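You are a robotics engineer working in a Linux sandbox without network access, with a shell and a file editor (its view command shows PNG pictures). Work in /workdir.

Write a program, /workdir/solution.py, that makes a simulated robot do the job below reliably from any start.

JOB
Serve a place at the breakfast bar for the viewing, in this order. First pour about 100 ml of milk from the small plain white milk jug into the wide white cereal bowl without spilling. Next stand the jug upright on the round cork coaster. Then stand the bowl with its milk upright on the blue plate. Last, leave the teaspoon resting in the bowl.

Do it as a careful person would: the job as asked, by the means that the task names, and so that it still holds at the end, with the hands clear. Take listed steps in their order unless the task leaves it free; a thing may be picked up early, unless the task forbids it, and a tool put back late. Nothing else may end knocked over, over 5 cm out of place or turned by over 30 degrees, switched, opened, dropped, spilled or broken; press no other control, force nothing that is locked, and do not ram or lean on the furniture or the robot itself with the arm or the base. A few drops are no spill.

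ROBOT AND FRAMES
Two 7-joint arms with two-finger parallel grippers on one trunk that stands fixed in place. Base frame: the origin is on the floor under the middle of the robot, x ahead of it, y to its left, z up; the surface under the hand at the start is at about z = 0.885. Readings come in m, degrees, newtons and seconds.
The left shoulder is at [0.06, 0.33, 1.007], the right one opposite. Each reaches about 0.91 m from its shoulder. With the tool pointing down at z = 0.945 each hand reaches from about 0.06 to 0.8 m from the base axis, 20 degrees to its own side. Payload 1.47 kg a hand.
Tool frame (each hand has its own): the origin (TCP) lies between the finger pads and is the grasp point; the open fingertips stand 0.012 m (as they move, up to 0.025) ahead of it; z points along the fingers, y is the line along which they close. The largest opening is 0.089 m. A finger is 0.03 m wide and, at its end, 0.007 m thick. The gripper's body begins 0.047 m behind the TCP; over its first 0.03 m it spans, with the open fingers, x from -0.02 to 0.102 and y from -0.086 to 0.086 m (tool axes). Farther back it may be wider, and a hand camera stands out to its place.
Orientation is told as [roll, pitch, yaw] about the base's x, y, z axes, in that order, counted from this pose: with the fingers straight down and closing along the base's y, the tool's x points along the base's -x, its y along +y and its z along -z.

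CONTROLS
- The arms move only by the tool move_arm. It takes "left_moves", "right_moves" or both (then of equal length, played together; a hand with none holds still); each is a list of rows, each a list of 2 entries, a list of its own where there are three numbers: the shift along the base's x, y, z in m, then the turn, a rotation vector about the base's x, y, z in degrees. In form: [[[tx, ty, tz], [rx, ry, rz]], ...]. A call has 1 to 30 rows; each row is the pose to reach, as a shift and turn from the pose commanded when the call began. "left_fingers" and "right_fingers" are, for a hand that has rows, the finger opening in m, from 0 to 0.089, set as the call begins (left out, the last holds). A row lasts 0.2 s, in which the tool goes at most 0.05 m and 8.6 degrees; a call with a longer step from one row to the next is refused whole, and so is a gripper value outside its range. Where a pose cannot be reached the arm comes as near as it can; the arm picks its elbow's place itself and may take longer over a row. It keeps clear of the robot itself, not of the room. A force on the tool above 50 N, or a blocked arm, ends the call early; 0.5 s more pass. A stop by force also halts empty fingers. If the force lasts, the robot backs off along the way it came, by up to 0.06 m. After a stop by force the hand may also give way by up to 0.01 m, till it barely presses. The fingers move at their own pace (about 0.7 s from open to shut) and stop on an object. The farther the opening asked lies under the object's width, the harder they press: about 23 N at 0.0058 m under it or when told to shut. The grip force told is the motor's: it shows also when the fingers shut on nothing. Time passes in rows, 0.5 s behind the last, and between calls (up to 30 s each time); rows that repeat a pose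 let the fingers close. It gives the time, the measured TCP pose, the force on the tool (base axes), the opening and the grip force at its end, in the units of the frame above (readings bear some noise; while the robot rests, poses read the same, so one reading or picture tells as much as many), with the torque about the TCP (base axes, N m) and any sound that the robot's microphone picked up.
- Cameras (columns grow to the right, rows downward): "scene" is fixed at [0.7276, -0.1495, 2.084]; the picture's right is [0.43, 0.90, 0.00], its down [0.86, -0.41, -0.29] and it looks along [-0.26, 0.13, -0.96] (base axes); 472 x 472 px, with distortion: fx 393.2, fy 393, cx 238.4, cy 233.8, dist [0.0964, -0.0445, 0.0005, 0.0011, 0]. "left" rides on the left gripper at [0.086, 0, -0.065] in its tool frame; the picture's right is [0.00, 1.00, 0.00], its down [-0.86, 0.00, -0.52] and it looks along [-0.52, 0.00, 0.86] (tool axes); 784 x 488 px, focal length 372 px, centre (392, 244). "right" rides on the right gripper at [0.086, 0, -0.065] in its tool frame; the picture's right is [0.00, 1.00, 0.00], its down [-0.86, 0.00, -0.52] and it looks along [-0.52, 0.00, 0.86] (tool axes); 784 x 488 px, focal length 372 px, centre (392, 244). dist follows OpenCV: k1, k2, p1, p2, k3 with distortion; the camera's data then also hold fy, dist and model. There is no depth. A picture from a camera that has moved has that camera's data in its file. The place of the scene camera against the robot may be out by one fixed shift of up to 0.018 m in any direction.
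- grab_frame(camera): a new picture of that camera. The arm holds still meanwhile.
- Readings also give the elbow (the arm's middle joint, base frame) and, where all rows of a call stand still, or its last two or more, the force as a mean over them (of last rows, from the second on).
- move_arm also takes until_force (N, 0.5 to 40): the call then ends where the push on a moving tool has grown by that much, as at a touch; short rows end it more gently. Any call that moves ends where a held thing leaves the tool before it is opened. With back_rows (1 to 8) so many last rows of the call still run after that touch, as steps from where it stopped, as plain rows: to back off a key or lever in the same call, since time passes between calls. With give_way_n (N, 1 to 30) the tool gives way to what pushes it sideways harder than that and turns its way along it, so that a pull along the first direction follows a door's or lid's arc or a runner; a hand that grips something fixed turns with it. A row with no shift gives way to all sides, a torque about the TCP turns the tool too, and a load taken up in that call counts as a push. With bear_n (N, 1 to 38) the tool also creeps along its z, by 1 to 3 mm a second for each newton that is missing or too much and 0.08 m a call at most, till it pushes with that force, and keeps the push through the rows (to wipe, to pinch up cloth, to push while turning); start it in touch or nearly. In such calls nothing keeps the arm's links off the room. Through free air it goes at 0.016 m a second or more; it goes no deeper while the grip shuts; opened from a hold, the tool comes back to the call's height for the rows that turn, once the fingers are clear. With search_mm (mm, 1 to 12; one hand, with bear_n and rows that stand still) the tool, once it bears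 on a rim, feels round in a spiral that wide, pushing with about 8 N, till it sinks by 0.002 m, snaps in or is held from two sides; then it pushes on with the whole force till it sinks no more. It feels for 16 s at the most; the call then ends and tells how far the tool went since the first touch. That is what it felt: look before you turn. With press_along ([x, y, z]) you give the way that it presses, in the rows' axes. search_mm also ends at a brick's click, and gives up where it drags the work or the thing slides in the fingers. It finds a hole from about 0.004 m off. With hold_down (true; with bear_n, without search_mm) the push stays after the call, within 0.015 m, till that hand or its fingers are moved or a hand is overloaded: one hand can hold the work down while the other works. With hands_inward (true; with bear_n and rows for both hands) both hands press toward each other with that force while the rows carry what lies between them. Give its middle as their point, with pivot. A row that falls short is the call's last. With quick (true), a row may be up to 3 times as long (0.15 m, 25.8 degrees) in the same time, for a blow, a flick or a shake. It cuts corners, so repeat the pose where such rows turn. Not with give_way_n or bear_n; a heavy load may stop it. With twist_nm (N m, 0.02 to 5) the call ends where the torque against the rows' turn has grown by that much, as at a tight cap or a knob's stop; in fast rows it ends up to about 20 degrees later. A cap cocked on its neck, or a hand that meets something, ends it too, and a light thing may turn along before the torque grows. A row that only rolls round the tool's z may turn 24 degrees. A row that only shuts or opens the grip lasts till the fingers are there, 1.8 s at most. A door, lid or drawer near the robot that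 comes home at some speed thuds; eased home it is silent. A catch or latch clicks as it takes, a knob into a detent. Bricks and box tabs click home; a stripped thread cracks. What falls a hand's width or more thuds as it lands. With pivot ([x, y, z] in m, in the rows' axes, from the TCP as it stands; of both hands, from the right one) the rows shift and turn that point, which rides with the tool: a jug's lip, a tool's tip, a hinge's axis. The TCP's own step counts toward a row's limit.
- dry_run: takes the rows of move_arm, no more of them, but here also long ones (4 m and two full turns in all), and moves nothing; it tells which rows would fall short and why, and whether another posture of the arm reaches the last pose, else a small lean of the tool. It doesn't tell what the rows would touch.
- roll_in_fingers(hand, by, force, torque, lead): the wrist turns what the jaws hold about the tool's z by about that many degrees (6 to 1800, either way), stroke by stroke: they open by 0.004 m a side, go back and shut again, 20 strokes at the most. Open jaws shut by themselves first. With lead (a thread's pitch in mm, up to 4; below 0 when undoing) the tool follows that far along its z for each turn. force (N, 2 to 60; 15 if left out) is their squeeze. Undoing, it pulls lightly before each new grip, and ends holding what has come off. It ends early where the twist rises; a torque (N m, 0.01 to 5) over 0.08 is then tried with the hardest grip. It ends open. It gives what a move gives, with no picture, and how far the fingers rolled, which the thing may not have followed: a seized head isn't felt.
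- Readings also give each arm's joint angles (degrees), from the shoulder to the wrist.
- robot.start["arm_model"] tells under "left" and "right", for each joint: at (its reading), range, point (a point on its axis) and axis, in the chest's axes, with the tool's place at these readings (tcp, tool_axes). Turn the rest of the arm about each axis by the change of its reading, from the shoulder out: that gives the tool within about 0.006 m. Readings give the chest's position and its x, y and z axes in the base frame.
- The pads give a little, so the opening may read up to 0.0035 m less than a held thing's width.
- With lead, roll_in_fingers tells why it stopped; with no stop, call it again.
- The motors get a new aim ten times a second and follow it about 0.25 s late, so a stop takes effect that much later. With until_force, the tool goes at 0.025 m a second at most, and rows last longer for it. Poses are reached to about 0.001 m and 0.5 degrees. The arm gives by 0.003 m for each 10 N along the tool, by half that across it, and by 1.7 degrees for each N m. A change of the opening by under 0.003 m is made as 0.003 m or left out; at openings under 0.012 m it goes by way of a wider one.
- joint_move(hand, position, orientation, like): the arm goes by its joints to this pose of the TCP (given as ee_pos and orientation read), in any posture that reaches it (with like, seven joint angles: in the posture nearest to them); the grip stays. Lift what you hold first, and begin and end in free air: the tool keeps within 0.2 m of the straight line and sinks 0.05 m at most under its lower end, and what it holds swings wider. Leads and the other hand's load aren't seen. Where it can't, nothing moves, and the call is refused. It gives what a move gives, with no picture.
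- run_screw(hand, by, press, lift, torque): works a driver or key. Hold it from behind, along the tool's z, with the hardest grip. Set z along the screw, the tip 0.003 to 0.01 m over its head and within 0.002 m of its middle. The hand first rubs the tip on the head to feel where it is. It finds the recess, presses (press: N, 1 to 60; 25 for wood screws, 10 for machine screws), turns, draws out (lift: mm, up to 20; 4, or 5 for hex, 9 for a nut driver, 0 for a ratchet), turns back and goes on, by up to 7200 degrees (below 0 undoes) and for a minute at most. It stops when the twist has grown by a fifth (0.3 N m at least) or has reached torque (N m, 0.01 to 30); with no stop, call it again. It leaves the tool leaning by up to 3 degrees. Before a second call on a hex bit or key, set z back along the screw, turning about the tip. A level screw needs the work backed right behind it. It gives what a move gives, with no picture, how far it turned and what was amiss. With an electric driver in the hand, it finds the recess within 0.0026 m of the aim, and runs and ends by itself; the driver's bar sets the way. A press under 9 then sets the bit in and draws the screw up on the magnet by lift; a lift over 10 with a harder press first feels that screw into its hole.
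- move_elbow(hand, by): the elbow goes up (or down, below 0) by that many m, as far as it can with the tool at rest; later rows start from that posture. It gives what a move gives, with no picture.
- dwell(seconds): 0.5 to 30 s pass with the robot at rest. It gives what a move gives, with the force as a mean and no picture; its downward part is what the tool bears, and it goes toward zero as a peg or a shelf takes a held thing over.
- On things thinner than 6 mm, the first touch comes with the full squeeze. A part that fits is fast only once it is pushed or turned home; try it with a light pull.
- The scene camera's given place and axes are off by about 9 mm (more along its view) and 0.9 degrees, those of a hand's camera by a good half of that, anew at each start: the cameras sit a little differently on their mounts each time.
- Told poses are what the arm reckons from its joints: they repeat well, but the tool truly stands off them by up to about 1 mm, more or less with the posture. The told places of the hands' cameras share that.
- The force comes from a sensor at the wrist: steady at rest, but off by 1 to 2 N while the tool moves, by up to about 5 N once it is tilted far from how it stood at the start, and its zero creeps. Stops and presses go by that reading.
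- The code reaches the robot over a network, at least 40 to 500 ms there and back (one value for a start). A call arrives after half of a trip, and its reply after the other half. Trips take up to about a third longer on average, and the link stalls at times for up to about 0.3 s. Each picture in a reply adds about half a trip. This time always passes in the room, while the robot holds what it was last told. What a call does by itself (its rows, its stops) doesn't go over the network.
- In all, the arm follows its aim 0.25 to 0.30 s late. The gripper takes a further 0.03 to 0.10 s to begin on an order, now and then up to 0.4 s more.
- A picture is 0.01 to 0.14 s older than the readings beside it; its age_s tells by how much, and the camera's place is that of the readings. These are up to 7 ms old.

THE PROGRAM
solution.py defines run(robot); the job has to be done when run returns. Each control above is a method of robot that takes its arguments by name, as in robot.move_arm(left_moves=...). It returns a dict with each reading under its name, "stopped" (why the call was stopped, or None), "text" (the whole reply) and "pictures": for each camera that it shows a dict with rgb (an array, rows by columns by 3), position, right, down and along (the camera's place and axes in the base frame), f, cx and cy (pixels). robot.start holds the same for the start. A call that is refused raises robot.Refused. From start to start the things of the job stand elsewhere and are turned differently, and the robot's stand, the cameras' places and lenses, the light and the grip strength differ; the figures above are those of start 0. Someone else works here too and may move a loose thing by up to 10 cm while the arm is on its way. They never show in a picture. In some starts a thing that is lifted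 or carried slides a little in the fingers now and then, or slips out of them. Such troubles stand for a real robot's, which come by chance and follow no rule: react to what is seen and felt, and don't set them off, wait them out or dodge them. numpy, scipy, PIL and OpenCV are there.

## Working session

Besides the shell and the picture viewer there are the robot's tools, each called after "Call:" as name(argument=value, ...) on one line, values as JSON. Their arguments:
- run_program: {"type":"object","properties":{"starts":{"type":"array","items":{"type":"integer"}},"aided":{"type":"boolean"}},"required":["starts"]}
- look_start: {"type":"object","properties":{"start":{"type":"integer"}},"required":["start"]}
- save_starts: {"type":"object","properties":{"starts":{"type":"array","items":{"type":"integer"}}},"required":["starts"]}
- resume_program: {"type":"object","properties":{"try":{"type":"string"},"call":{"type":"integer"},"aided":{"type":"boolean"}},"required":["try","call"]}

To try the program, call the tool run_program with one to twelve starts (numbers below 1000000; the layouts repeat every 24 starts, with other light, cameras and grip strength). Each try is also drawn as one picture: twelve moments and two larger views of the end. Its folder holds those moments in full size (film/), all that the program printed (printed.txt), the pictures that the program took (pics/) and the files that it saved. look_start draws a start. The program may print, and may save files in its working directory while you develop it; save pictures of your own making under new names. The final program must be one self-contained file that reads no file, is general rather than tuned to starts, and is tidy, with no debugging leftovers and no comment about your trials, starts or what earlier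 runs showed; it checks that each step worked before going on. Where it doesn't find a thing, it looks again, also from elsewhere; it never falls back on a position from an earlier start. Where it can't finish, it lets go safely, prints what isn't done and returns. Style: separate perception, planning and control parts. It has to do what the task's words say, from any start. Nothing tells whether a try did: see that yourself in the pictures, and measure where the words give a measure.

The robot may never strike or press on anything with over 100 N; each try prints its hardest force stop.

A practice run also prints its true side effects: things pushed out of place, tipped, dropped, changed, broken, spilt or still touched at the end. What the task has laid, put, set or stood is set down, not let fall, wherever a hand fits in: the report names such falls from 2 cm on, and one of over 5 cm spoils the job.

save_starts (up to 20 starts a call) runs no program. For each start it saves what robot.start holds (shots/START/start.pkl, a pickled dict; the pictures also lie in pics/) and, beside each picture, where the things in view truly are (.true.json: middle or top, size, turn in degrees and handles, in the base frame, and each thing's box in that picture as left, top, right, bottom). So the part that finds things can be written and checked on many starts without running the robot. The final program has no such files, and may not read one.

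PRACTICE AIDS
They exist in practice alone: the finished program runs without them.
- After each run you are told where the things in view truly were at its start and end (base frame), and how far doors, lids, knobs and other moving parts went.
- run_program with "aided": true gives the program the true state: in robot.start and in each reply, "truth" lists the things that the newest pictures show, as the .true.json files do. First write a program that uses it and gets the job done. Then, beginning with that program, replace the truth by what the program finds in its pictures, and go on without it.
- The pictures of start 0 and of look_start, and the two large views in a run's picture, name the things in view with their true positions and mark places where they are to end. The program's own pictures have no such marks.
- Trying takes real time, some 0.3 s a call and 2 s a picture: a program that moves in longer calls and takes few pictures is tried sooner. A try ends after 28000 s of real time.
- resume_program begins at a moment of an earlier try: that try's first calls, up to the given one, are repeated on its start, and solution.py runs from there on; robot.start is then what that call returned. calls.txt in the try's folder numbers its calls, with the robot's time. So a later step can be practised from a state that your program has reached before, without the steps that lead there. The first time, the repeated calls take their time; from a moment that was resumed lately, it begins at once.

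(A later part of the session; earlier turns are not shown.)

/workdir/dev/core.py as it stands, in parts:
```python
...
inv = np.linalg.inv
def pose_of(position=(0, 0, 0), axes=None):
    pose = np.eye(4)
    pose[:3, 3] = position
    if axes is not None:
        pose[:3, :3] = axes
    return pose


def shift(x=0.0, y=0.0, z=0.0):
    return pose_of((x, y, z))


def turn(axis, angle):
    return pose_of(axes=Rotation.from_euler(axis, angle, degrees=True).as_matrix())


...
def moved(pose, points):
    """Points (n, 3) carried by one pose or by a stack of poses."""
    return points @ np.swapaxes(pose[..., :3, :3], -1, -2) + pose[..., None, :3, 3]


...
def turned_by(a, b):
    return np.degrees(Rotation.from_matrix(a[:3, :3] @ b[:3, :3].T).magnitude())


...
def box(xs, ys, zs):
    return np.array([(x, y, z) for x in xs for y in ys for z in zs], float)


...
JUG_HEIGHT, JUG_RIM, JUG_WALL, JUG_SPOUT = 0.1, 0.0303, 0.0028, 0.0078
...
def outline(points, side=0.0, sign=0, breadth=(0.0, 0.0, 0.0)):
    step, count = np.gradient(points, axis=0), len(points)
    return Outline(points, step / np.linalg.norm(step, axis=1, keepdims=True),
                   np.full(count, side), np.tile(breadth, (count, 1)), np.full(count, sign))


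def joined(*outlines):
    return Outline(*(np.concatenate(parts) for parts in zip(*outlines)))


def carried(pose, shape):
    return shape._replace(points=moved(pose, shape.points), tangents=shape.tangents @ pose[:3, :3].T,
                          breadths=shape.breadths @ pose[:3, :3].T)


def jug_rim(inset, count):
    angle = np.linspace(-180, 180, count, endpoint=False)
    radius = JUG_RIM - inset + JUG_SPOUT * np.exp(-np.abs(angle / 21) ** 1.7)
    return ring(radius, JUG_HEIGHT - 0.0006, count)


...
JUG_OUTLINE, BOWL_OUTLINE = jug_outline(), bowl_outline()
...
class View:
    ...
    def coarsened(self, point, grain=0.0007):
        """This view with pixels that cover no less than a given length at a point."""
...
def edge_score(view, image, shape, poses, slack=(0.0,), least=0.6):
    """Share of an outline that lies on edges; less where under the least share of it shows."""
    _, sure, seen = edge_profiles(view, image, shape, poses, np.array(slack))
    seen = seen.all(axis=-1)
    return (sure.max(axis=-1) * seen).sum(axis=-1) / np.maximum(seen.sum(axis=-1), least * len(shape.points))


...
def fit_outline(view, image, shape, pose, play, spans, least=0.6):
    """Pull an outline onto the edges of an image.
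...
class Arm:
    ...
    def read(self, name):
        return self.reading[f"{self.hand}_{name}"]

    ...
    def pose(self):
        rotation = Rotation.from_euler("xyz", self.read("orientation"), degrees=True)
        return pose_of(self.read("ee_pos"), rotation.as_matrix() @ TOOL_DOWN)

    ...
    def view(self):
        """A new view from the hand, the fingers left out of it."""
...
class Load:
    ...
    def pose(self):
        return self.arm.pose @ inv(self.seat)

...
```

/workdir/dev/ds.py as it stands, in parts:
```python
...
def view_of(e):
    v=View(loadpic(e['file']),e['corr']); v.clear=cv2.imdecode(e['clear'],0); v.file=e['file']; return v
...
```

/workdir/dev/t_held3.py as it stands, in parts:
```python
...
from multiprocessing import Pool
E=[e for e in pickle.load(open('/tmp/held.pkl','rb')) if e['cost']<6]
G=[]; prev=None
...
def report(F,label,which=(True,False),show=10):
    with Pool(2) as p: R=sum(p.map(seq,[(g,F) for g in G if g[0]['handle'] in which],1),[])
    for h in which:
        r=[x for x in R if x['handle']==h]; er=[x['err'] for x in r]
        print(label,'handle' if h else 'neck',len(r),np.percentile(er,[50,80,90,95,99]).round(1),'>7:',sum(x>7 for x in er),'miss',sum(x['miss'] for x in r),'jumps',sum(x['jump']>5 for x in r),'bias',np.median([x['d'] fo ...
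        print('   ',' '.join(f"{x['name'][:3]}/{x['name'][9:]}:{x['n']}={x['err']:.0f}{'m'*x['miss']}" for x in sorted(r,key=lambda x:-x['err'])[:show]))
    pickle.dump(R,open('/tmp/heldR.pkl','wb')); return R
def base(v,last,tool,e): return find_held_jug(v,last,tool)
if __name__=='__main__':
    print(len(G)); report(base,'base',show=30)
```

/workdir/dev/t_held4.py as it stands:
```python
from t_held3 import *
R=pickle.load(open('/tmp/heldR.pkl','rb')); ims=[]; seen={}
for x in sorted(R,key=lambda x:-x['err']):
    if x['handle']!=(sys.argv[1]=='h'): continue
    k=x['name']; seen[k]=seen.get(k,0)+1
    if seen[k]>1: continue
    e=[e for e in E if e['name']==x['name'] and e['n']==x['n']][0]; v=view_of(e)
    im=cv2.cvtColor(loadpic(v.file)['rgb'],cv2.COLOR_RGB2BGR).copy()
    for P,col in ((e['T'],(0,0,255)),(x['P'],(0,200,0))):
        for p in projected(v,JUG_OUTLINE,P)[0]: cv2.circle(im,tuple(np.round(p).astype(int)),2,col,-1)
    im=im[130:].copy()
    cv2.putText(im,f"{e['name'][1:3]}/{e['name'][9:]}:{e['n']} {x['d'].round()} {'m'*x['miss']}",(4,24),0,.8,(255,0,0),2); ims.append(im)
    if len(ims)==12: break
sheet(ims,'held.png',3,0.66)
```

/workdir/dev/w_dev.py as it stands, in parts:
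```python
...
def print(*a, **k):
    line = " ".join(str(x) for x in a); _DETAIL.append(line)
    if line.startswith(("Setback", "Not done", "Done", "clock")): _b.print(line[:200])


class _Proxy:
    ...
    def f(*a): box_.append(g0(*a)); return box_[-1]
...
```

View /workdir/pics/held.png

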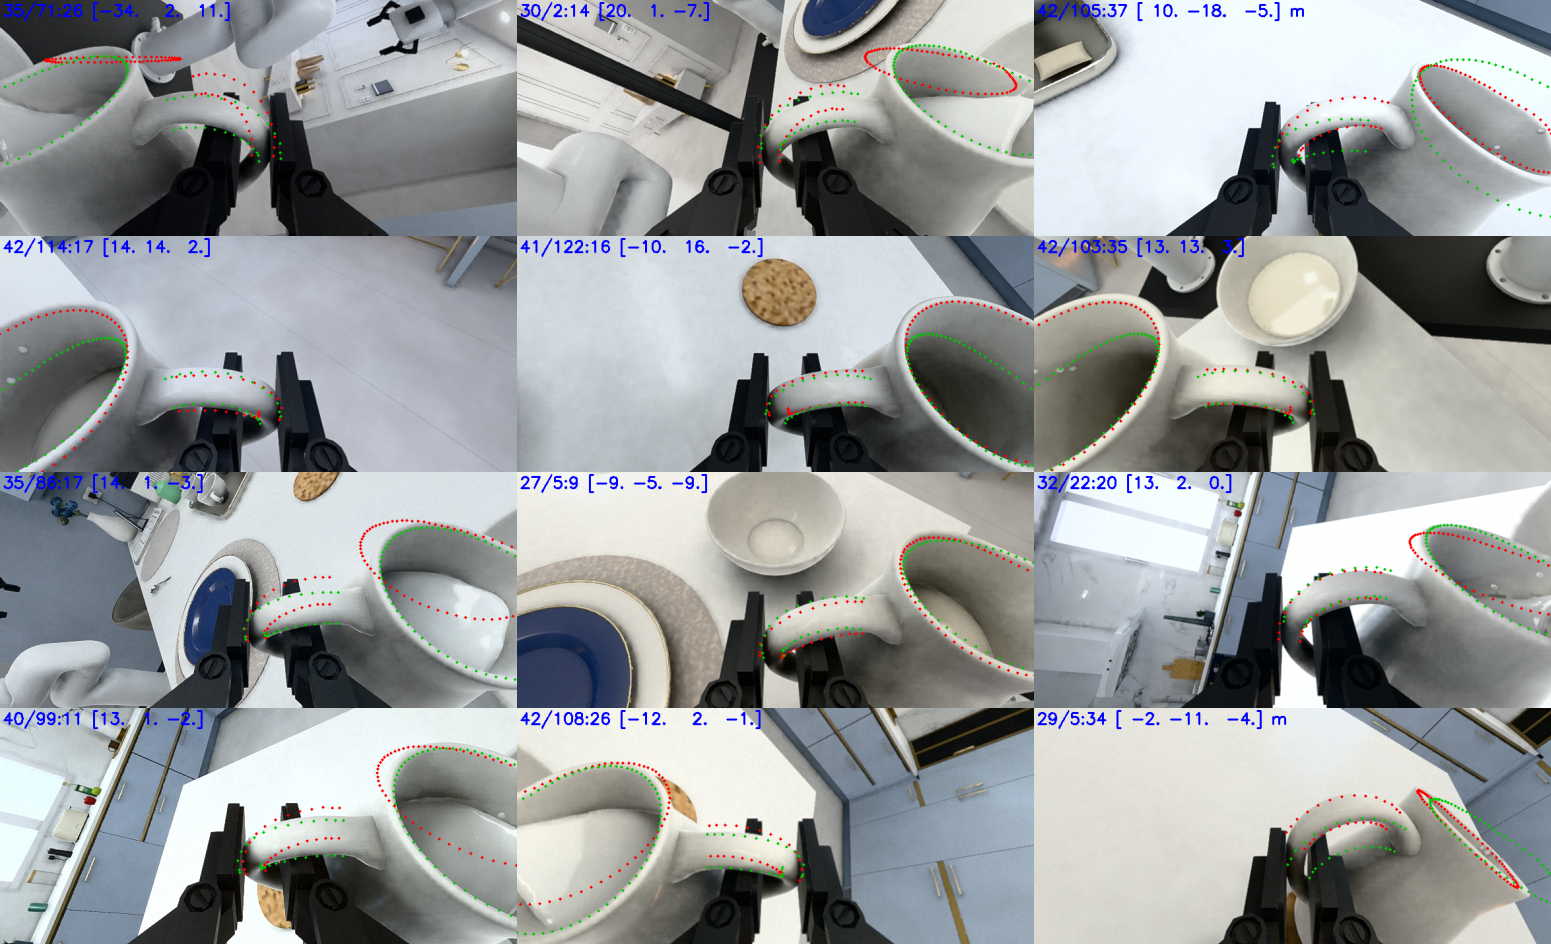

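```bash
cd /workdir/dev; export OMP_NUM_THREADS=1 OPENBLAS_NUM_THREADS=1; sed -i "s/if e\['cost'\]<6\]/if e['cost']<6 and e['truth']['milk jug']['tilt']<40]/" t_held3.py; cat > t_held5.py <<'EOF'
from t_held3 import *
import functools
def jr(inset,count,drop=0.0006):
    r=jug_rim(inset,count); r[:,2]=JUG_HEIGHT-drop; return r
def var(view,last,tool,e,hp=0,gain=.4,outer=0,grain=.001,stay=0,thr=.55,oside=.0014,sag=range(-15,19,3)):
    S=JUG_OUTLINE
    if outer: S=joined(S,outline(jr(JUG_WALL/2,outer,.0014),oside))
    near = view.coarsened(moved(last, S.points).mean(axis=0), grain)
    dim=near.light-cv2.GaussianBlur(near.light,(0,0),hp) if hp else near.light
    dim, pinch = gain * dim, pose_of(tool[:3, 3], last[:3, :3])
    swings = np.array([tool @ turn("y", angle) @ inv(tool) for angle in range(-24, 25, 4)])
    sags = np.array([pinch @ shift(0, y, z) @ turn("y", angle) @ inv(pinch)
                     for angle, y, z in box(sag, (-0.004, 0, 0.004), (0, -0.004, -0.008))])
    poses = (swings[:, None] @ sags @ last).reshape(-1, 4, 4)
    scores = edge_score(near, dim, S, poses, (-1, 1), 0.45)
    starts = [last, *poses[np.argsort(-scores)[:4]]]
    fits=[fit_outline(near, dim, carried(inv(pinch) @ last, S), start @ inv(last) @ pinch,[0.002, 0.003, 0.003, 4, 4, 3], (3, 2, 1.5), 0.45) for start in starts]
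    best=max(fits,key=lambda f:f.score-stay*turned_by(f.pose,pinch)/15)
    return best.pose @ inv(pinch) @ last if best.score > thr else None
if __name__=='__main__':
    for a in sys.argv[1:]:
        report(functools.partial(var,**eval(f'dict({a})')),a,which=(True,),show=8)
EOF
time python3 t_held5.py "" "hp=3,thr=.45" "outer=48,thr=.5" "stay=.1" "outer=48,hp=3,thr=.4" "outer=72,thr=.5,stay=.06"
```

```text
 handle 595 [ 2.4  3.7  5.2  8.1 18.5] >7: 41 miss 14 jumps 87 bias [-0.3  0.4 -0.5] lip [ 3.1 11.6 30. ] 0.14s
    042/105:37=21m 042/114:17=20 041/122:16=19 041/122:14=19 041/122:15=19 042/103:34=19 042/105:36=18m 042/103:28=18
hp=3,thr=.45 handle 595 [ 2.5  4.6 10.6 12.8 17.7] >7: 95 miss 5 jumps 93 bias [-0.3  0.3 -0.3] lip [ 3.2  9.5 14.8] 0.17s
    042/112:23=22 042/106:13=21 042/112:22=20 041/123:17=19m 042/109:24=19 030/7:26=18 042/112:19=18 030/7:24=18m
outer=48,thr=.5 handle 595 [ 2.4  3.7  5.2  8.1 33.5] >7: 39 miss 20 jumps 81 bias [-0.2  0.6 -0.4] lip [ 2.9  9.8 28.6] 0.24s
    030/7:26=39m 030/7:25=39m 030/7:24=39m 030/7:23=37m 030/7:21=35m 030/7:22=35m 030/7:20=33m 030/7:19=33m
stay=.1 handle 595 [2.3 3.6 4.4 5.2 8.9] >7: 18 miss 14 jumps 67 bias [-0.3  0.3 -0.4] lip [ 2.9  7.9 11.9] 0.15s
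    042/105:37=21m 042/105:36=18m 027/5:9=13 029/5:34=12m 029/5:33=12m 040/102:14=9 029/5:27=9m 029/5:32=9m
outer=48,hp=3,thr=.4 handle 595 [2.4 3.5 4.7 6.2 9.8] >7: 21 miss 0 jumps 93 bias [-0.3  0.6 -0.2] lip [ 3.   7.  10.3] 0.24s
    042/106:13=14 042/105:37=14 042/106:14=12 042/112:14=12 042/105:36=11 030/5:9=10 040/102:14=10 033/71:23=9
outer=72,thr=.5,stay=.06 handle 595 [ 2.7  4.2  5.4  6.6 19.4] >7: 25 miss 10 jumps 79 bias [-0.6  0.8 -0.3] lip [ 3.2  8.5 11.3] 0.27s
    042/106:23=32m 042/106:21=31 042/106:22=31m 042/106:24=31m 042/106:19=20m 042/106:20=19m 042/106:17=19m 042/106:15=19
real	7m48.202s
user	14m35.854s
sys	0m41.352s
```

```bash
cd /workdir/dev; export OMP_NUM_THREADS=1 OPENBLAS_NUM_THREADS=1; python3 - <<'EOF'
s=open('t_held5.py').read()
s=s.replace("sag=range(-15,19,3)):","sag=range(-15,19,3),keep=0,n=4):").replace("[:4]]]","[:n]]]")
s=s.replace("    best=max(fits","    if keep: fits.append(fit_outline(near,dim,carried(inv(pinch)@last,S),pinch,[.002,.002,.002,keep,keep,keep],(2,1.5),.45))\n    best=max(fits")
s=s.replace("which=(True,),show=8","which=eval(os.environ.get('W','(True,False)')),show=8")
open('t_held5.py','w').write(s)
EOF
time W='(False,)' python3 t_held5.py "stay=.1" "stay=.1,keep=.3" "stay=.2,keep=.3" "outer=48,hp=3,thr=.4,stay=.1" "outer=48,hp=3,thr=.4,stay=.1,keep=.3" "outer=48,thr=.45,stay=.1,keep=.3"; time  W='(True,)' python3 t_held5.py "stay=.1,keep=.3" "outer=48,hp=3,thr=.4,stay=.06" "outer=48,hp=4,thr=.4,stay=.1,keep=.3"
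```

```text
stay=.1 neck 40 [ 3.5  6.5  8.6 10.9 11.5] >7: 8 miss 1 jumps 7 bias [ 0.2  0.  -0. ] lip [2.9 8.7 9.4] 0.17s
    033/71:10=12 033/71:11=11 035/71:11=11 042/109:10=10 027/6:9=8 030/6:9=8 035/71:10=8 030/6:10=8
stay=.1,keep=.3 neck 40 [ 1.8  6.   8.6 10.9 11.5] >7: 8 miss 1 jumps 6 bias [ 0.2  0.1 -0. ] lip [2.7 8.7 9.4] 0.15s
    033/71:10=12 033/71:11=11 035/71:11=11 042/109:10=10 027/6:9=8 030/6:9=8 035/71:10=8 030/6:10=8
stay=.2,keep=.3 neck 40 [ 1.2  3.8  6.   9.5 10.9] >7: 3 miss 1 jumps 3 bias [ 0.1  0.2 -0.1] lip [2.5 7.8 8.3] 0.16s
    033/71:10=11 033/71:11=10 035/71:11=9 030/6:9=7 030/6:10=6 028/6:14=5m 027/4:9=5 035/71:10=5
outer=48,hp=3,thr=.4,stay=.1 neck 40 [ 2.6  4.2  7.   7.7 11.3] >7: 4 miss 0 jumps 6 bias [-0.   0.2 -0.1] lip [2.3 8.2 9.6] 0.23s
    042/103:13=12 035/71:11=10 033/71:11=8 042/103:11=7 035/71:10=7 042/103:12=6 028/6:14=5 030/6:9=4
outer=48,hp=3,thr=.4,stay=.1,keep=.3 neck 40 [ 1.2  3.6  5.2  7.7 10.1] >7: 3 miss 0 jumps 4 bias [ 0.1  0.2 -0.1] lip [2.1 8.2 9.6] 0.22s
    042/103:13=10 035/71:11=10 033/71:11=8 035/71:10=7 028/6:14=5 030/6:9=4 035/83:10=4 035/84:13=4
outer=48,thr=.45,stay=.1,keep=.3 neck 40 [ 1.4  4.   6.9  8.5 11.3] >7: 4 miss 0 jumps 6 bias [ 0.1  0.2 -0.1] lip [2.3 6.9 8.7] 0.20s
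    035/83:9=12 035/71:11=10 035/71:10=8 027/6:9=8 035/83:10=7 030/6:10=6 042/107:10=6 033/71:11=5
stay=.1,keep=.3 handle 595 [2.4 3.7 4.6 5.5 8.9] >7: 20 miss 14 jumps 68 bias [-0.3  0.2 -0.4] lip [ 2.9  8.4 11.9] 0.13s
    042/105:37=21m 042/105:36=18m 027/5:9=13 029/5:34=12m 029/5:33=12m 040/102:14=9 029/5:27=9m 042/110:16=9
outer=48,hp=3,thr=.4,stay=.06 handle 595 [ 2.5  3.6  4.9  6.7 13.5] >7: 27 miss 0 jumps 79 bias [-0.4  0.5 -0.3] lip [3.  6.8 9.8] 0.20s
    042/106:23=17 042/106:24=17 042/106:13=14 042/105:37=14 042/106:19=14 042/106:21=14 042/106:22=14 042/106:20=13
outer=48,hp=4,thr=.4,stay=.1,keep=.3 handle 595 [ 2.6  4.   5.1  6.7 14.6] >7: 29 miss 2 jumps 79 bias [-0.5  0.3 -0.4] lip [ 3.2  7.1 11.1] 0.20s
    042/106:23=17m 042/106:21=17 042/106:19=17 042/106:24=16 042/106:22=16 042/106:20=16m 042/106:18=15 042/105:37=14
real	0m31.262s
user	0m56.158s
sys	0m3.918s

real	3m23.197s
user	6m18.653s
sys	0m21.013s
```

```bash
cd /workdir/dev; export OMP_NUM_THREADS=1 OPENBLAS_NUM_THREADS=1; W='(True,)' python3 t_held5.py "stay=.12" && python3 t_held4.py h
```

```text
stay=.12 handle 595 [2.3 3.5 4.3 5.2 8.7] >7: 18 miss 14 jumps 66 bias [-0.3  0.3 -0.4] lip [ 2.9  7.9 11.9] 0.16s
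    042/105:37=21m 042/105:36=18m 027/5:9=13 029/5:34=12m 029/5:33=12m 029/5:27=9m 029/5:32=9m 029/5:31=9m
```

View /workdir/pics/held.png

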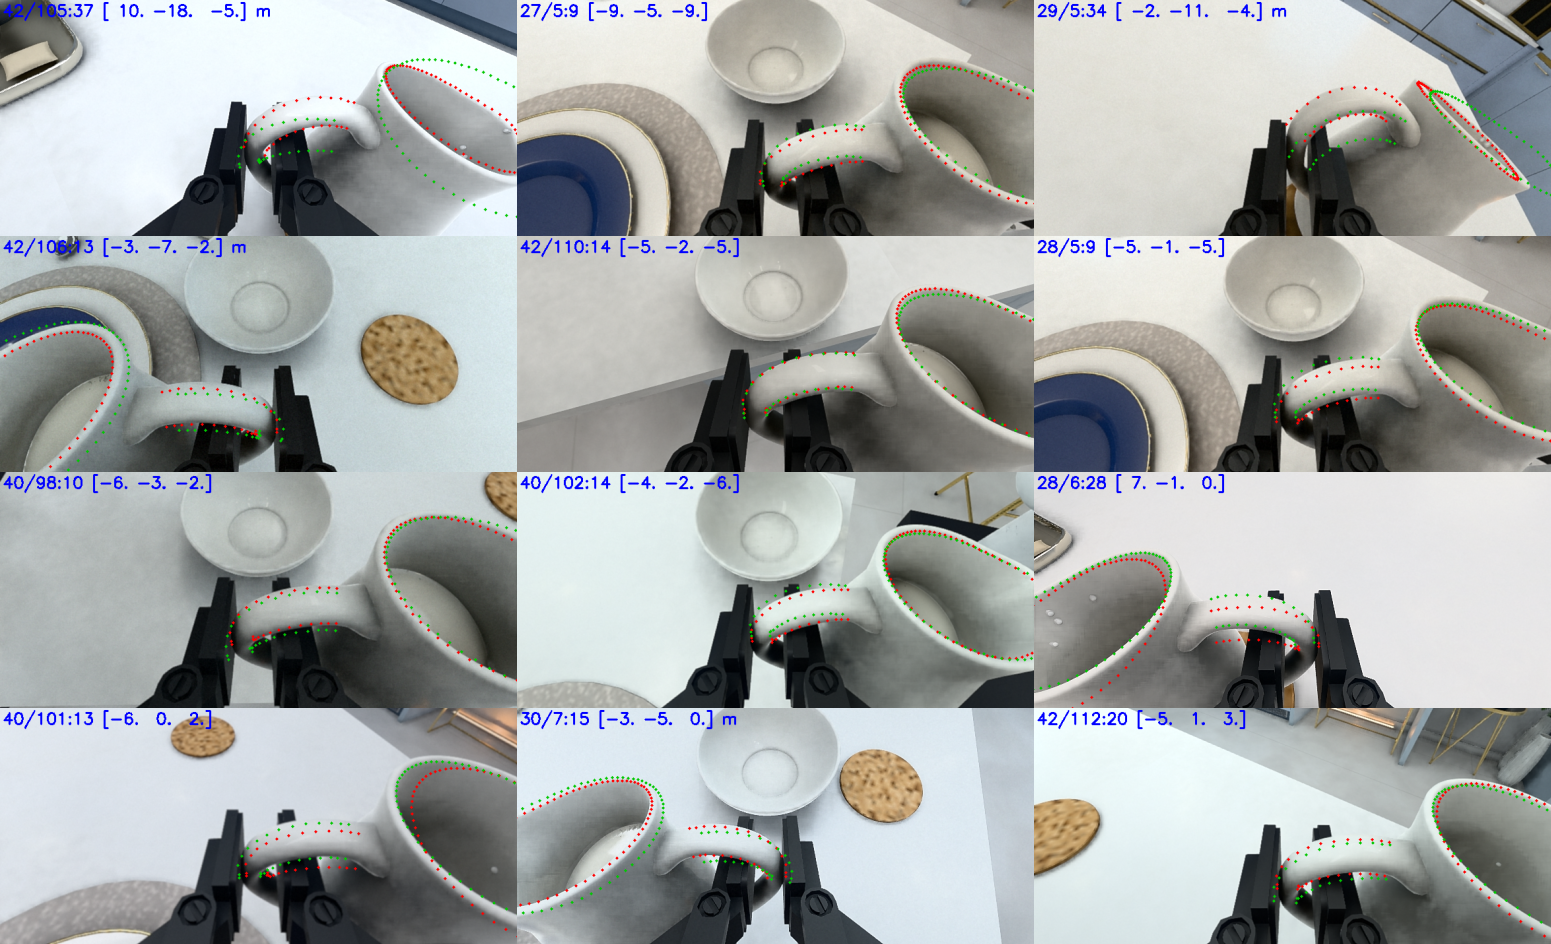

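```bash
cd /workdir/dev; export OMP_NUM_THREADS=1 OPENBLAS_NUM_THREADS=1; W='(False,)' python3 t_held5.py "stay=3,keep=.01" "stay=.3,keep=.3" "stay=.3"; W='(True,)' python3 t_held5.py "stay=.12,thr=.45" "stay=.12,thr=.45,sag=range(-15,25,3),n=6" "stay=.12,thr=.4,gain=.6,sag=range(-15,25,3)" "stay=.2,thr=.45,keep=.3"
```

```text
stay=3,keep=.01 neck 40 [1.1 2.3 4.5 4.9 5.2] >7: 0 miss 5 jumps 0 bias [ 0.1  0.2 -0.1] lip [2.  4.4 8. ] 0.17s
    035/83:10=5m 035/83:9=5m 028/6:14=5m 035/71:11=5 035/71:10=5 030/6:10=3m 030/6:9=3m 035/84:13=3
stay=.3,keep=.3 neck 40 [1.1 2.9 3.8 4.6 4.8] >7: 0 miss 3 jumps 0 bias [ 0.1  0.2 -0.1] lip [2.3 7.1 8. ] 0.14s
    028/6:14=5m 027/4:9=5 035/71:11=5 035/71:10=5 035/83:10=4 030/6:10=3m 030/6:9=3m 035/84:13=3
stay=.3 neck 40 [ 1.8  4.7  6.   8.6 12.2] >7: 3 miss 1 jumps 4 bias [ 0.2  0.2 -0.2] lip [2.6 8.9 9.1] 0.17s
    033/71:11=13 033/71:10=11 035/71:11=8 030/6:9=7 030/6:10=6 034/81:9=5 034/81:10=5 028/6:14=5m
stay=.12,thr=.45 handle 595 [2.3 3.4 4.2 5.2 9.1] >7: 18 miss 9 jumps 67 bias [-0.3  0.3 -0.4] lip [ 2.9  7.8 11.9] 0.15s
    042/105:36=15 027/5:9=13 029/5:34=12m 042/106:13=12 042/105:37=12 029/5:33=12m 029/5:27=9m 029/5:32=9m
stay=.12,thr=.45,sag=range(-15,25,3),n=6 handle 595 [2.4 3.7 4.6 6.  9.3] >7: 23 miss 9 jumps 70 bias [-0.2  0.3 -0.3] lip [ 3.2  8.8 12.7] 0.18s
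    042/106:13=15 042/105:36=14 042/105:37=13 027/5:9=13 029/5:34=12m 029/5:33=12m 042/106:14=9 042/110:16=9
stay=.12,thr=.4,gain=.6,sag=range(-15,25,3) handle 595 [2.3 3.6 4.6 5.3 9. ] >7: 11 miss 0 jumps 72 bias [-0.3  0.3 -0.5] lip [ 2.8  8.6 12.2] 0.19s
    042/105:36=14 027/5:9=13 042/105:37=13 042/106:13=12 029/5:34=10 033/73:12=10 040/102:14=9 029/5:26=8
stay=.2,thr=.45,keep=.3 handle 595 [2.3 3.5 4.3 5.7 8.9] >7: 22 miss 9 jumps 68 bias [-0.2  0.1 -0.6] lip [ 2.9  8.3 11.3] 0.17s
    042/105:36=15 029/5:34=12m 042/106:13=12 042/105:37=12 029/5:33=12m 027/5:9=9 029/5:27=9m 042/110:16=9
```

```bash
cd /workdir/dev; export OMP_NUM_THREADS=1 OPENBLAS_NUM_THREADS=1; cat > t_held6.py <<'EOF'
from t_held3 import *
for e in E:
    if (e['name'][:3]+e['name'][9:],e['n']) in [('042105',36),('042105',37),('042106',13),('042106',14),('042106',15),('0275',9),('0295',34),('040102',14),('042110',14),('03373',12)]:
        v=view_of(e); last,tool=e['args']; T=e['T']
        near=v.coarsened(moved(last,JUG_OUTLINE.points).mean(axis=0),.001); pinch=pose_of(tool[:3,3],T[:3,:3]); o=[]
        for g in (.4,.6,1):
            f=fit_outline(near,g*near.light,carried(inv(pinch)@T,JUG_OUTLINE),pinch,[.002,.003,.003,1,1,1],(2,1.5),.45); o.append(round(float(f.score),2))
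        p0=pose_of(tool[:3,3],last[:3,:3]); D=inv(p0)@T@inv(last)@p0
        print(e['name'],e['n'],o,'logged',round(float(e['out'][1]),2),'true move',Rotation.from_matrix(D[:3,:3]).as_rotvec(degrees=True).round(),(D[:3,3]*1000).round(),'fit shift',((f.pose-pinch)[:3,3]*1000).round(1))
EOF
python3 t_held6.py
```

```text
027_start5 9 [0.8, 0.81, 0.8] logged 0.88 true move [-9.  8.  8.] [1. 1. 1.] fit shift [ 0.8 -1.7  1.3]
029_start5 34 [0.48, 0.51, 0.53] logged 0.31 true move [ 2. 11.  4.] [-4. 10.  7.] fit shift [-0.  -0.9  2.2]
033_start73 12 [0.75, 0.76, 0.77] logged 0.76 true move [-9. -1. -2.] [-3. -4.  6.] fit shift [ 0.4 -0.   1.2]
040_start102 14 [0.81, 0.83, 0.84] logged 0.78 true move [-7.  8.  7.] [3. 2. 2.] fit shift [0.7 0.1 0.3]
042_start105 36 [0.86, 0.88, 0.9] logged 0.52 true move [-7. 17.  3.] [5. 2. 8.] fit shift [ 0.4  1.2 -0.8]
042_start105 37 [0.87, 0.88, 0.89] logged 0.44 true move [-10.  18.   5.] [4. 4. 9.] fit shift [-0.2  1.1  0.1]
042_start106 13 [0.78, 0.79, 0.8] logged 0.48 true move [3. 7. 2.] [ 2. -1.  4.] fit shift [-0.5  1.  -1. ]
042_start106 14 [0.71, 0.73, 0.74] logged 0.55 true move [4. 7. 3.] [ 2. -1.  4.] fit shift [-0.3  0.8 -0.2]
042_start106 15 [0.81, 0.83, 0.84] logged 0.85 true move [4. 1. 1.] [1. 0. 2.] fit shift [-0.1  2.  -1. ]
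042_start110 14 [0.85, 0.86, 0.86] logged 0.83 true move [-10.   7.   5.] [1. 4. 2.] fit shift [ 0.3 -0.1  0.3]
```

```bash
cd /workdir/dev; export OMP_NUM_THREADS=1 OPENBLAS_NUM_THREADS=1; cat > t_held7.py <<'EOF'
from t_held3 import *
rows=[]
for g in G:
    if not g[0]['handle']: continue
    seat=inv(g[0]['args'][0])@g[0]['args'][1]; s0=seat
    for e in g:
        tool=e['args'][1]; last=tool@inv(seat); T=e['T']
        p0=pose_of(tool[:3,3],last[:3,:3]); D=inv(p0)@T@inv(last)@p0
        r=Rotation.from_matrix(D[:3,:3]).as_rotvec(degrees=True); side=np.sign(s0[1,2])
        if abs(r[1])>3.5 or np.linalg.norm(r)>8: rows.append((e['name'][1:3]+'/'+e['name'][9:],e['n'],r*(side,1,side),D[:3,3]*1000*(1,side,1),e is g[0]))
        seat=inv(T)@tool
for n,k,r,t,f in sorted(rows,key=lambda x:x[2][1]): print(n,k,r.round().astype(int),t.round().astype(int),'first'*f,end=' | ')
EOF
python3 t_held7.py
```

```text
26/0 10 [-6  1  6] [ 1 -1  0]  | 28/6 20 [-5  4  3] [ 0  1 -1] first | 26/0 11 [-2  4  4] [-1 -2  2]  | 41/123 13 [-3  4  1] [0 1 1]  | 26/0 12 [-2  4  0] [0 1 2]  | 41/111 13 [-4  4  1] [1 0 0]  | 26/0 13 [0 4 0] [ 1 -2  3]  | 28/5 11 [-3  4 -1] [-1  0  3]  | 29/5 33 [-2  4  0] [-1  3  4]  | 32/22 12 [ 1  4 -5] [ 0 -1  1]  | 42/115 23 [-3  4  0] [0 0 2]  | 42/109 23 [-4  4  6] [1 0 1]  | 27/6 15 [-4  4  0] [0 0 0] first | 33/76 19 [-7  4  4] [1 2 0] first | 30/7 19 [-8  5  6] [0 1 2]  | 30/2 15 [-6  5  1] [-1 -1  2]  | 29/6 29 [-8  5  3] [2 1 2]  | 30/7 24 [1 5 1] [0 0 2]  | 30/6 16 [-5  5  0] [0 1 2]  | 42/105 14 [-7  5  3] [-1  0  0] first | 29/5 13 [-8  5  5] [0 0 3]  | 30/7 15 [-3  5  0] [3 0 4] first | 33/75 9 [-8  5  4] [2 2 0] first | 30/0 17 [-4  5  0] [0 0 2]  | 28/7 9 [-5  6 -1] [0 0 0] first | 42/115 14 [-7  6  6] [2 1 2] first | 41/123 28 [-9  6  2] [1 1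 1]  | 29/5 26 [3 6 2] [0 8 5]  | 26/0 9 [-7  6 -2] [-1  1  1] first | 27/2 9 [-3  6 -1] [ 0 -2  1] first | 40/97 9 [-7  6  6] [2 2 2] first | 42/113 9 [-9  6  2] [0 2 1] first | 42/109 15 [-8  6 -1] [1 2 0] first | 30/5 9 [-7  7  0] [1 0 3] first | 42/106 13 [-3  7 -2] [2 1 4] first | 29/6 14 [-9  7  7] [2 1 1] first | 26/2 11 [-6  7  6] [1 2 4]  | 30/2 9 [-9  7  7] [1 0 2] first | 42/110 14 [-10   7   5] [1 4 2] first | 35/71 30 [-1  7  3] [1 0 4]  | 40/102 14 [-7  8  7] [3 2 2] first | 27/5 12 [-8  8  0] [0 0 4]  | 28/5 9 [-11   8   6] [ 1  0 -2] first | 26/2 9 [-5  8 -3] [0 0 1] first | 30/0 9 [-11   8   5] [2 2 0] first | 27/5 9 [-9  8  8] [1 1 1] first | 41/123 16 [-4  9  2] [0 0 5]  | 29/5 16 [-3  9  1] [0 1 4]  | 41/125 9 [-6  9  2] [1 2 3] first | 33/71 22 [-3 11  0] [2 1 4] first | 32/22 32 [-12  14   1] [0 3 4] first | 42/105 36 [-7 17  3] [5 2 8] first | 
```

```bash
cd /workdir/dev; export OMP_NUM_THREADS=1 OPENBLAS_NUM_THREADS=1; cat > t_held8.py <<'EOF'
from t_held3 import *
import functools
def var(view,last,tool,e,gain=.4,stay=.12,thr=.55,sag=range(-6,22,3),sw=range(-20,21,4),ys=(-.003,0,.003),zs=(-.003,0,.003),yaws=(0,),n=4,play=(.002,.003,.003,4,4,3)):
    S=JUG_OUTLINE
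    near = view.coarsened(moved(last, S.points).mean(axis=0), .001)
    dim, pinch = gain * near.light, pose_of(tool[:3, 3], last[:3, :3])
    eye=last@shift(-.047,0,.063)
    swings = np.array([tool @ turn("y", angle) @ inv(tool) @pinch@turn('z',yaw)@inv(pinch) for angle in sw for yaw in yaws])
    sags = np.array([eye @ shift(0, y, z) @ turn("y", angle) @ inv(eye) for angle, y, z in box(sag, ys, zs)])
    poses = (swings[:, None] @ sags @ last).reshape(-1, 4, 4)
    scores = edge_score(near, dim, S, poses, (-1, 1), 0.45)
    starts = [last, *poses[np.argsort(-scores)[:n]]]
    fits=[fit_outline(near, dim, carried(inv(pinch) @ last, S), start @ inv(last) @ pinch,play, (3, 2, 1.5), 0.45) for start in starts]
    best=max(fits,key=lambda f:f.score-stay*turned_by(f.pose,pinch)/15)
    return best.pose @ inv(pinch) @ last if best.score > thr else None
if __name__=='__main__':
    for a in sys.argv[1:]:
        report(functools.partial(var,**eval(f'dict({a})')),a,which=(True,),show=8)
EOF
time python3 t_held8.py "" "yaws=(-5,0,5),ys=(0,)" "gain=.6,thr=.5" "play=(.002,.002,.002,4,4,4),thr=.5" "stay=0"
```

```text
 handle 595 [ 2.3  3.2  4.   5.5 22.7] >7: 13 miss 0 jumps 73 bias [-0.4  0.5 -0.5] lip [ 3.   7.5 26.3] 0.10s
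    029/5:27=26 029/5:31=26 029/5:30=26 029/5:28=26 029/5:29=25 029/5:26=23 029/5:32=23 029/5:34=20
yaws=(-5,0,5),ys=(0,) handle 595 [2.2 3.1 4.  4.8 7.1] >7: 7 miss 0 jumps 79 bias [ 0.   0.8 -0. ] lip [2.5 5.6 7.7] 0.12s
    032/22:11=9 029/5:33=9 028/6:28=9 029/5:34=9 035/85:15=8 042/112:17=7 042/112:18=7 027/5:10=7
gain=.6,thr=.5 handle 595 [ 2.4  3.4  4.4  5.6 18.9] >7: 14 miss 0 jumps 70 bias [-0.4  0.5 -0.6] lip [ 2.9  8.9 23.2] 0.11s
    029/5:31=22 029/5:27=22 029/5:30=22 029/5:28=21 029/5:29=21 029/5:26=21 029/5:32=19 029/5:34=14
play=(.002,.002,.002,4,4,4),thr=.5 handle 595 [2.4 3.2 3.8 4.7 6.7] >7: 6 miss 0 jumps 80 bias [-0.3  0.5 -0.3] lip [ 2.9  7.2 10.2] 0.11s
    029/5:34=10 028/6:28=9 026/1:13=8 042/110:16=7 033/73:12=7 033/73:11=7 042/110:15=7 042/112:20=6
stay=0 handle 595 [ 2.4  3.7  6.7 18.3 25.8] >7: 55 miss 0 jumps 76 bias [-0.4  0.6 -0.4] lip [ 3.1 24.4 32.1] 0.09s
    035/71:27=34 035/71:28=33 035/71:29=32 035/71:30=30 035/71:31=28 035/71:32=27 035/71:34=26 035/71:33=25
real	3m54.958s
user	7m24.526s
sys	0m17.102s
```

```bash
cd /workdir/dev; export OMP_NUM_THREADS=1 OPENBLAS_NUM_THREADS=1; python3 - <<'EOF'
s=open('t_held8.py').read()
s=s.replace("ys=(-.003,0,.003),zs=(-.003,0,.003),yaws=(0,),n=4,play=(.002,.003,.003,4,4,3)):","ys=(0,),zs=(-.003,0,.003),yaws=(-5,0,5),n=4,play=(.002,.002,.002,4,4,4),sharp=0,hp=3):")
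s=s.replace("    best=max(fits,key=lambda f:f.score-stay*turned_by(f.pose,pinch)/15)","""    hi=near.light-cv2.GaussianBlur(near.light,(0,0),hp)
    best=max(fits,key=lambda f:f.score-stay*turned_by(f.pose,pinch)/15+(sharp*edge_score(near,.4*hi,S,f.pose@inv(pinch)@last,(-.6,.6),.45) if sharp else 0))""")
open('t_held8.py','w').write(s)
EOF
time python3 t_held8.py "" "stay=0" "stay=0,sharp=1" "stay=0,sharp=2,hp=2" "stay=.15,sharp=1" "stay=.08" "sag=range(-3,22,3),sw=range(-16,17,4)"
```

```text
 handle 595 [2.1 3.1 3.8 4.8 7.7] >7: 10 miss 0 jumps 78 bias [0.1 0.8 0.1] lip [2.5 5.7 7.7] 0.08s
    030/22:11=9 032/22:11=9 029/5:33=9 029/5:34=9 028/1:15=8 028/6:28=8 028/1:13=8 035/85:17=8
stay=0 handle 595 [ 2.5  4.2  7.7 16.8 36.6] >7: 70 miss 0 jumps 129 bias [0.2 1.  0.6] lip [ 2.6 21.5 39.3] 0.08s
    035/71:29=45 035/71:28=43 035/71:30=42 035/71:27=40 035/71:31=39 035/71:32=39 035/71:33=36 035/71:34=31
stay=0,sharp=1 handle 595 [2.3 3.7 5.  6.2 9. ] >7: 21 miss 1 jumps 109 bias [0.2 0.9 0.5] lip [2.6 6.5 9. ] 0.08s
    042/114:20=15 032/22:11=14 029/5:10=13 029/5:33=12 029/5:34=12 042/114:19=10 042/116:17=9 033/73:14=9
stay=0,sharp=2,hp=2 handle 595 [2.3 3.7 4.8 6.  8.3] >7: 23 miss 1 jumps 110 bias [0.  0.9 0.2] lip [2.6 6.6 8.8] 0.08s
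    029/5:33=13 029/5:34=12 032/22:11=9 042/116:17=9 041/123:27=9 028/1:15=8 041/104:20=8 033/73:20=8
stay=.15,sharp=1 handle 595 [2.2 3.5 4.6 5.9 8.2] >7: 21 miss 1 jumps 92 bias [0.2 0.9 0.5] lip [2.5 6.4 8.8] 0.08s
    032/22:11=14 029/5:33=13 029/5:34=12 042/114:17=11 030/22:11=9 028/1:15=8 028/6:28=8 042/114:16=8
stay=.08 handle 595 [2.2 3.1 3.9 5.2 8.8] >7: 14 miss 0 jumps 93 bias [0.1 0.9 0.2] lip [2.5 5.9 9.4] 0.07s
    033/80:19=18 033/80:16=11 033/80:14=11 033/80:18=9 032/22:11=9 029/5:33=9 035/85:17=9 029/5:34=9
sag=range(-3,22,3),sw=range(-16,17,4) handle 595 [2.1 3.1 3.8 4.8 7.7] >7: 10 miss 0 jumps 78 bias [0.1 0.8 0.1] lip [2.5 5.7 7.7] 0.06s
    030/22:11=9 032/22:11=9 029/5:33=9 029/5:34=9 028/1:15=8 028/6:28=8 028/1:13=8 035/85:17=8
real	4m1.141s
user	7m38.116s
sys	0m17.594s
```

```bash
cd /workdir/dev; export OMP_NUM_THREADS=1 OPENBLAS_NUM_THREADS=1; time python3 t_held8.py "sag=range(-3,22,3),sw=range(-16,17,4),sharp=.5,stay=.2" "sag=range(-3,22,3),sw=range(-16,17,4),sharp=1,stay=.3,hp=2" "sag=range(-3,22,3),sw=range(-16,17,4),sharp=.5,stay=.15,hp=2"
```

```text
sag=range(-3,22,3),sw=range(-16,17,4),sharp=.5,stay=.2 handle 595 [2.  3.  3.8 4.7 7.2] >7: 7 miss 0 jumps 77 bias [0.  0.7 0. ] lip [2.4 5.3 7.6] 0.07s
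    029/5:33=9 029/5:34=9 028/1:15=8 028/6:28=8 028/1:13=8 040/98:12=7 029/19:21=7 033/73:21=7
sag=range(-3,22,3),sw=range(-16,17,4),sharp=1,stay=.3,hp=2 handle 595 [2.  2.9 3.6 4.3 5.9] >7: 4 miss 0 jumps 77 bias [0.1 0.8 0.1] lip [2.4 5.5 7.1] 0.07s
    029/5:33=9 029/5:34=9 028/6:28=8 040/98:12=7 042/112:20=7 032/22:11=6 028/6:26=6 042/115:26=6
sag=range(-3,22,3),sw=range(-16,17,4),sharp=.5,stay=.15,hp=2 handle 595 [2.  3.  3.7 4.8 7.3] >7: 8 miss 0 jumps 81 bias [0.1 0.8 0.1] lip [2.4 5.6 7.8] 0.07s
    032/22:11=10 029/5:33=9 029/5:34=9 028/6:28=8 042/114:16=8 035/85:19=7 040/98:12=7 029/19:21=7
real	1m43.959s
user	3m19.082s
sys	0m5.635s
```

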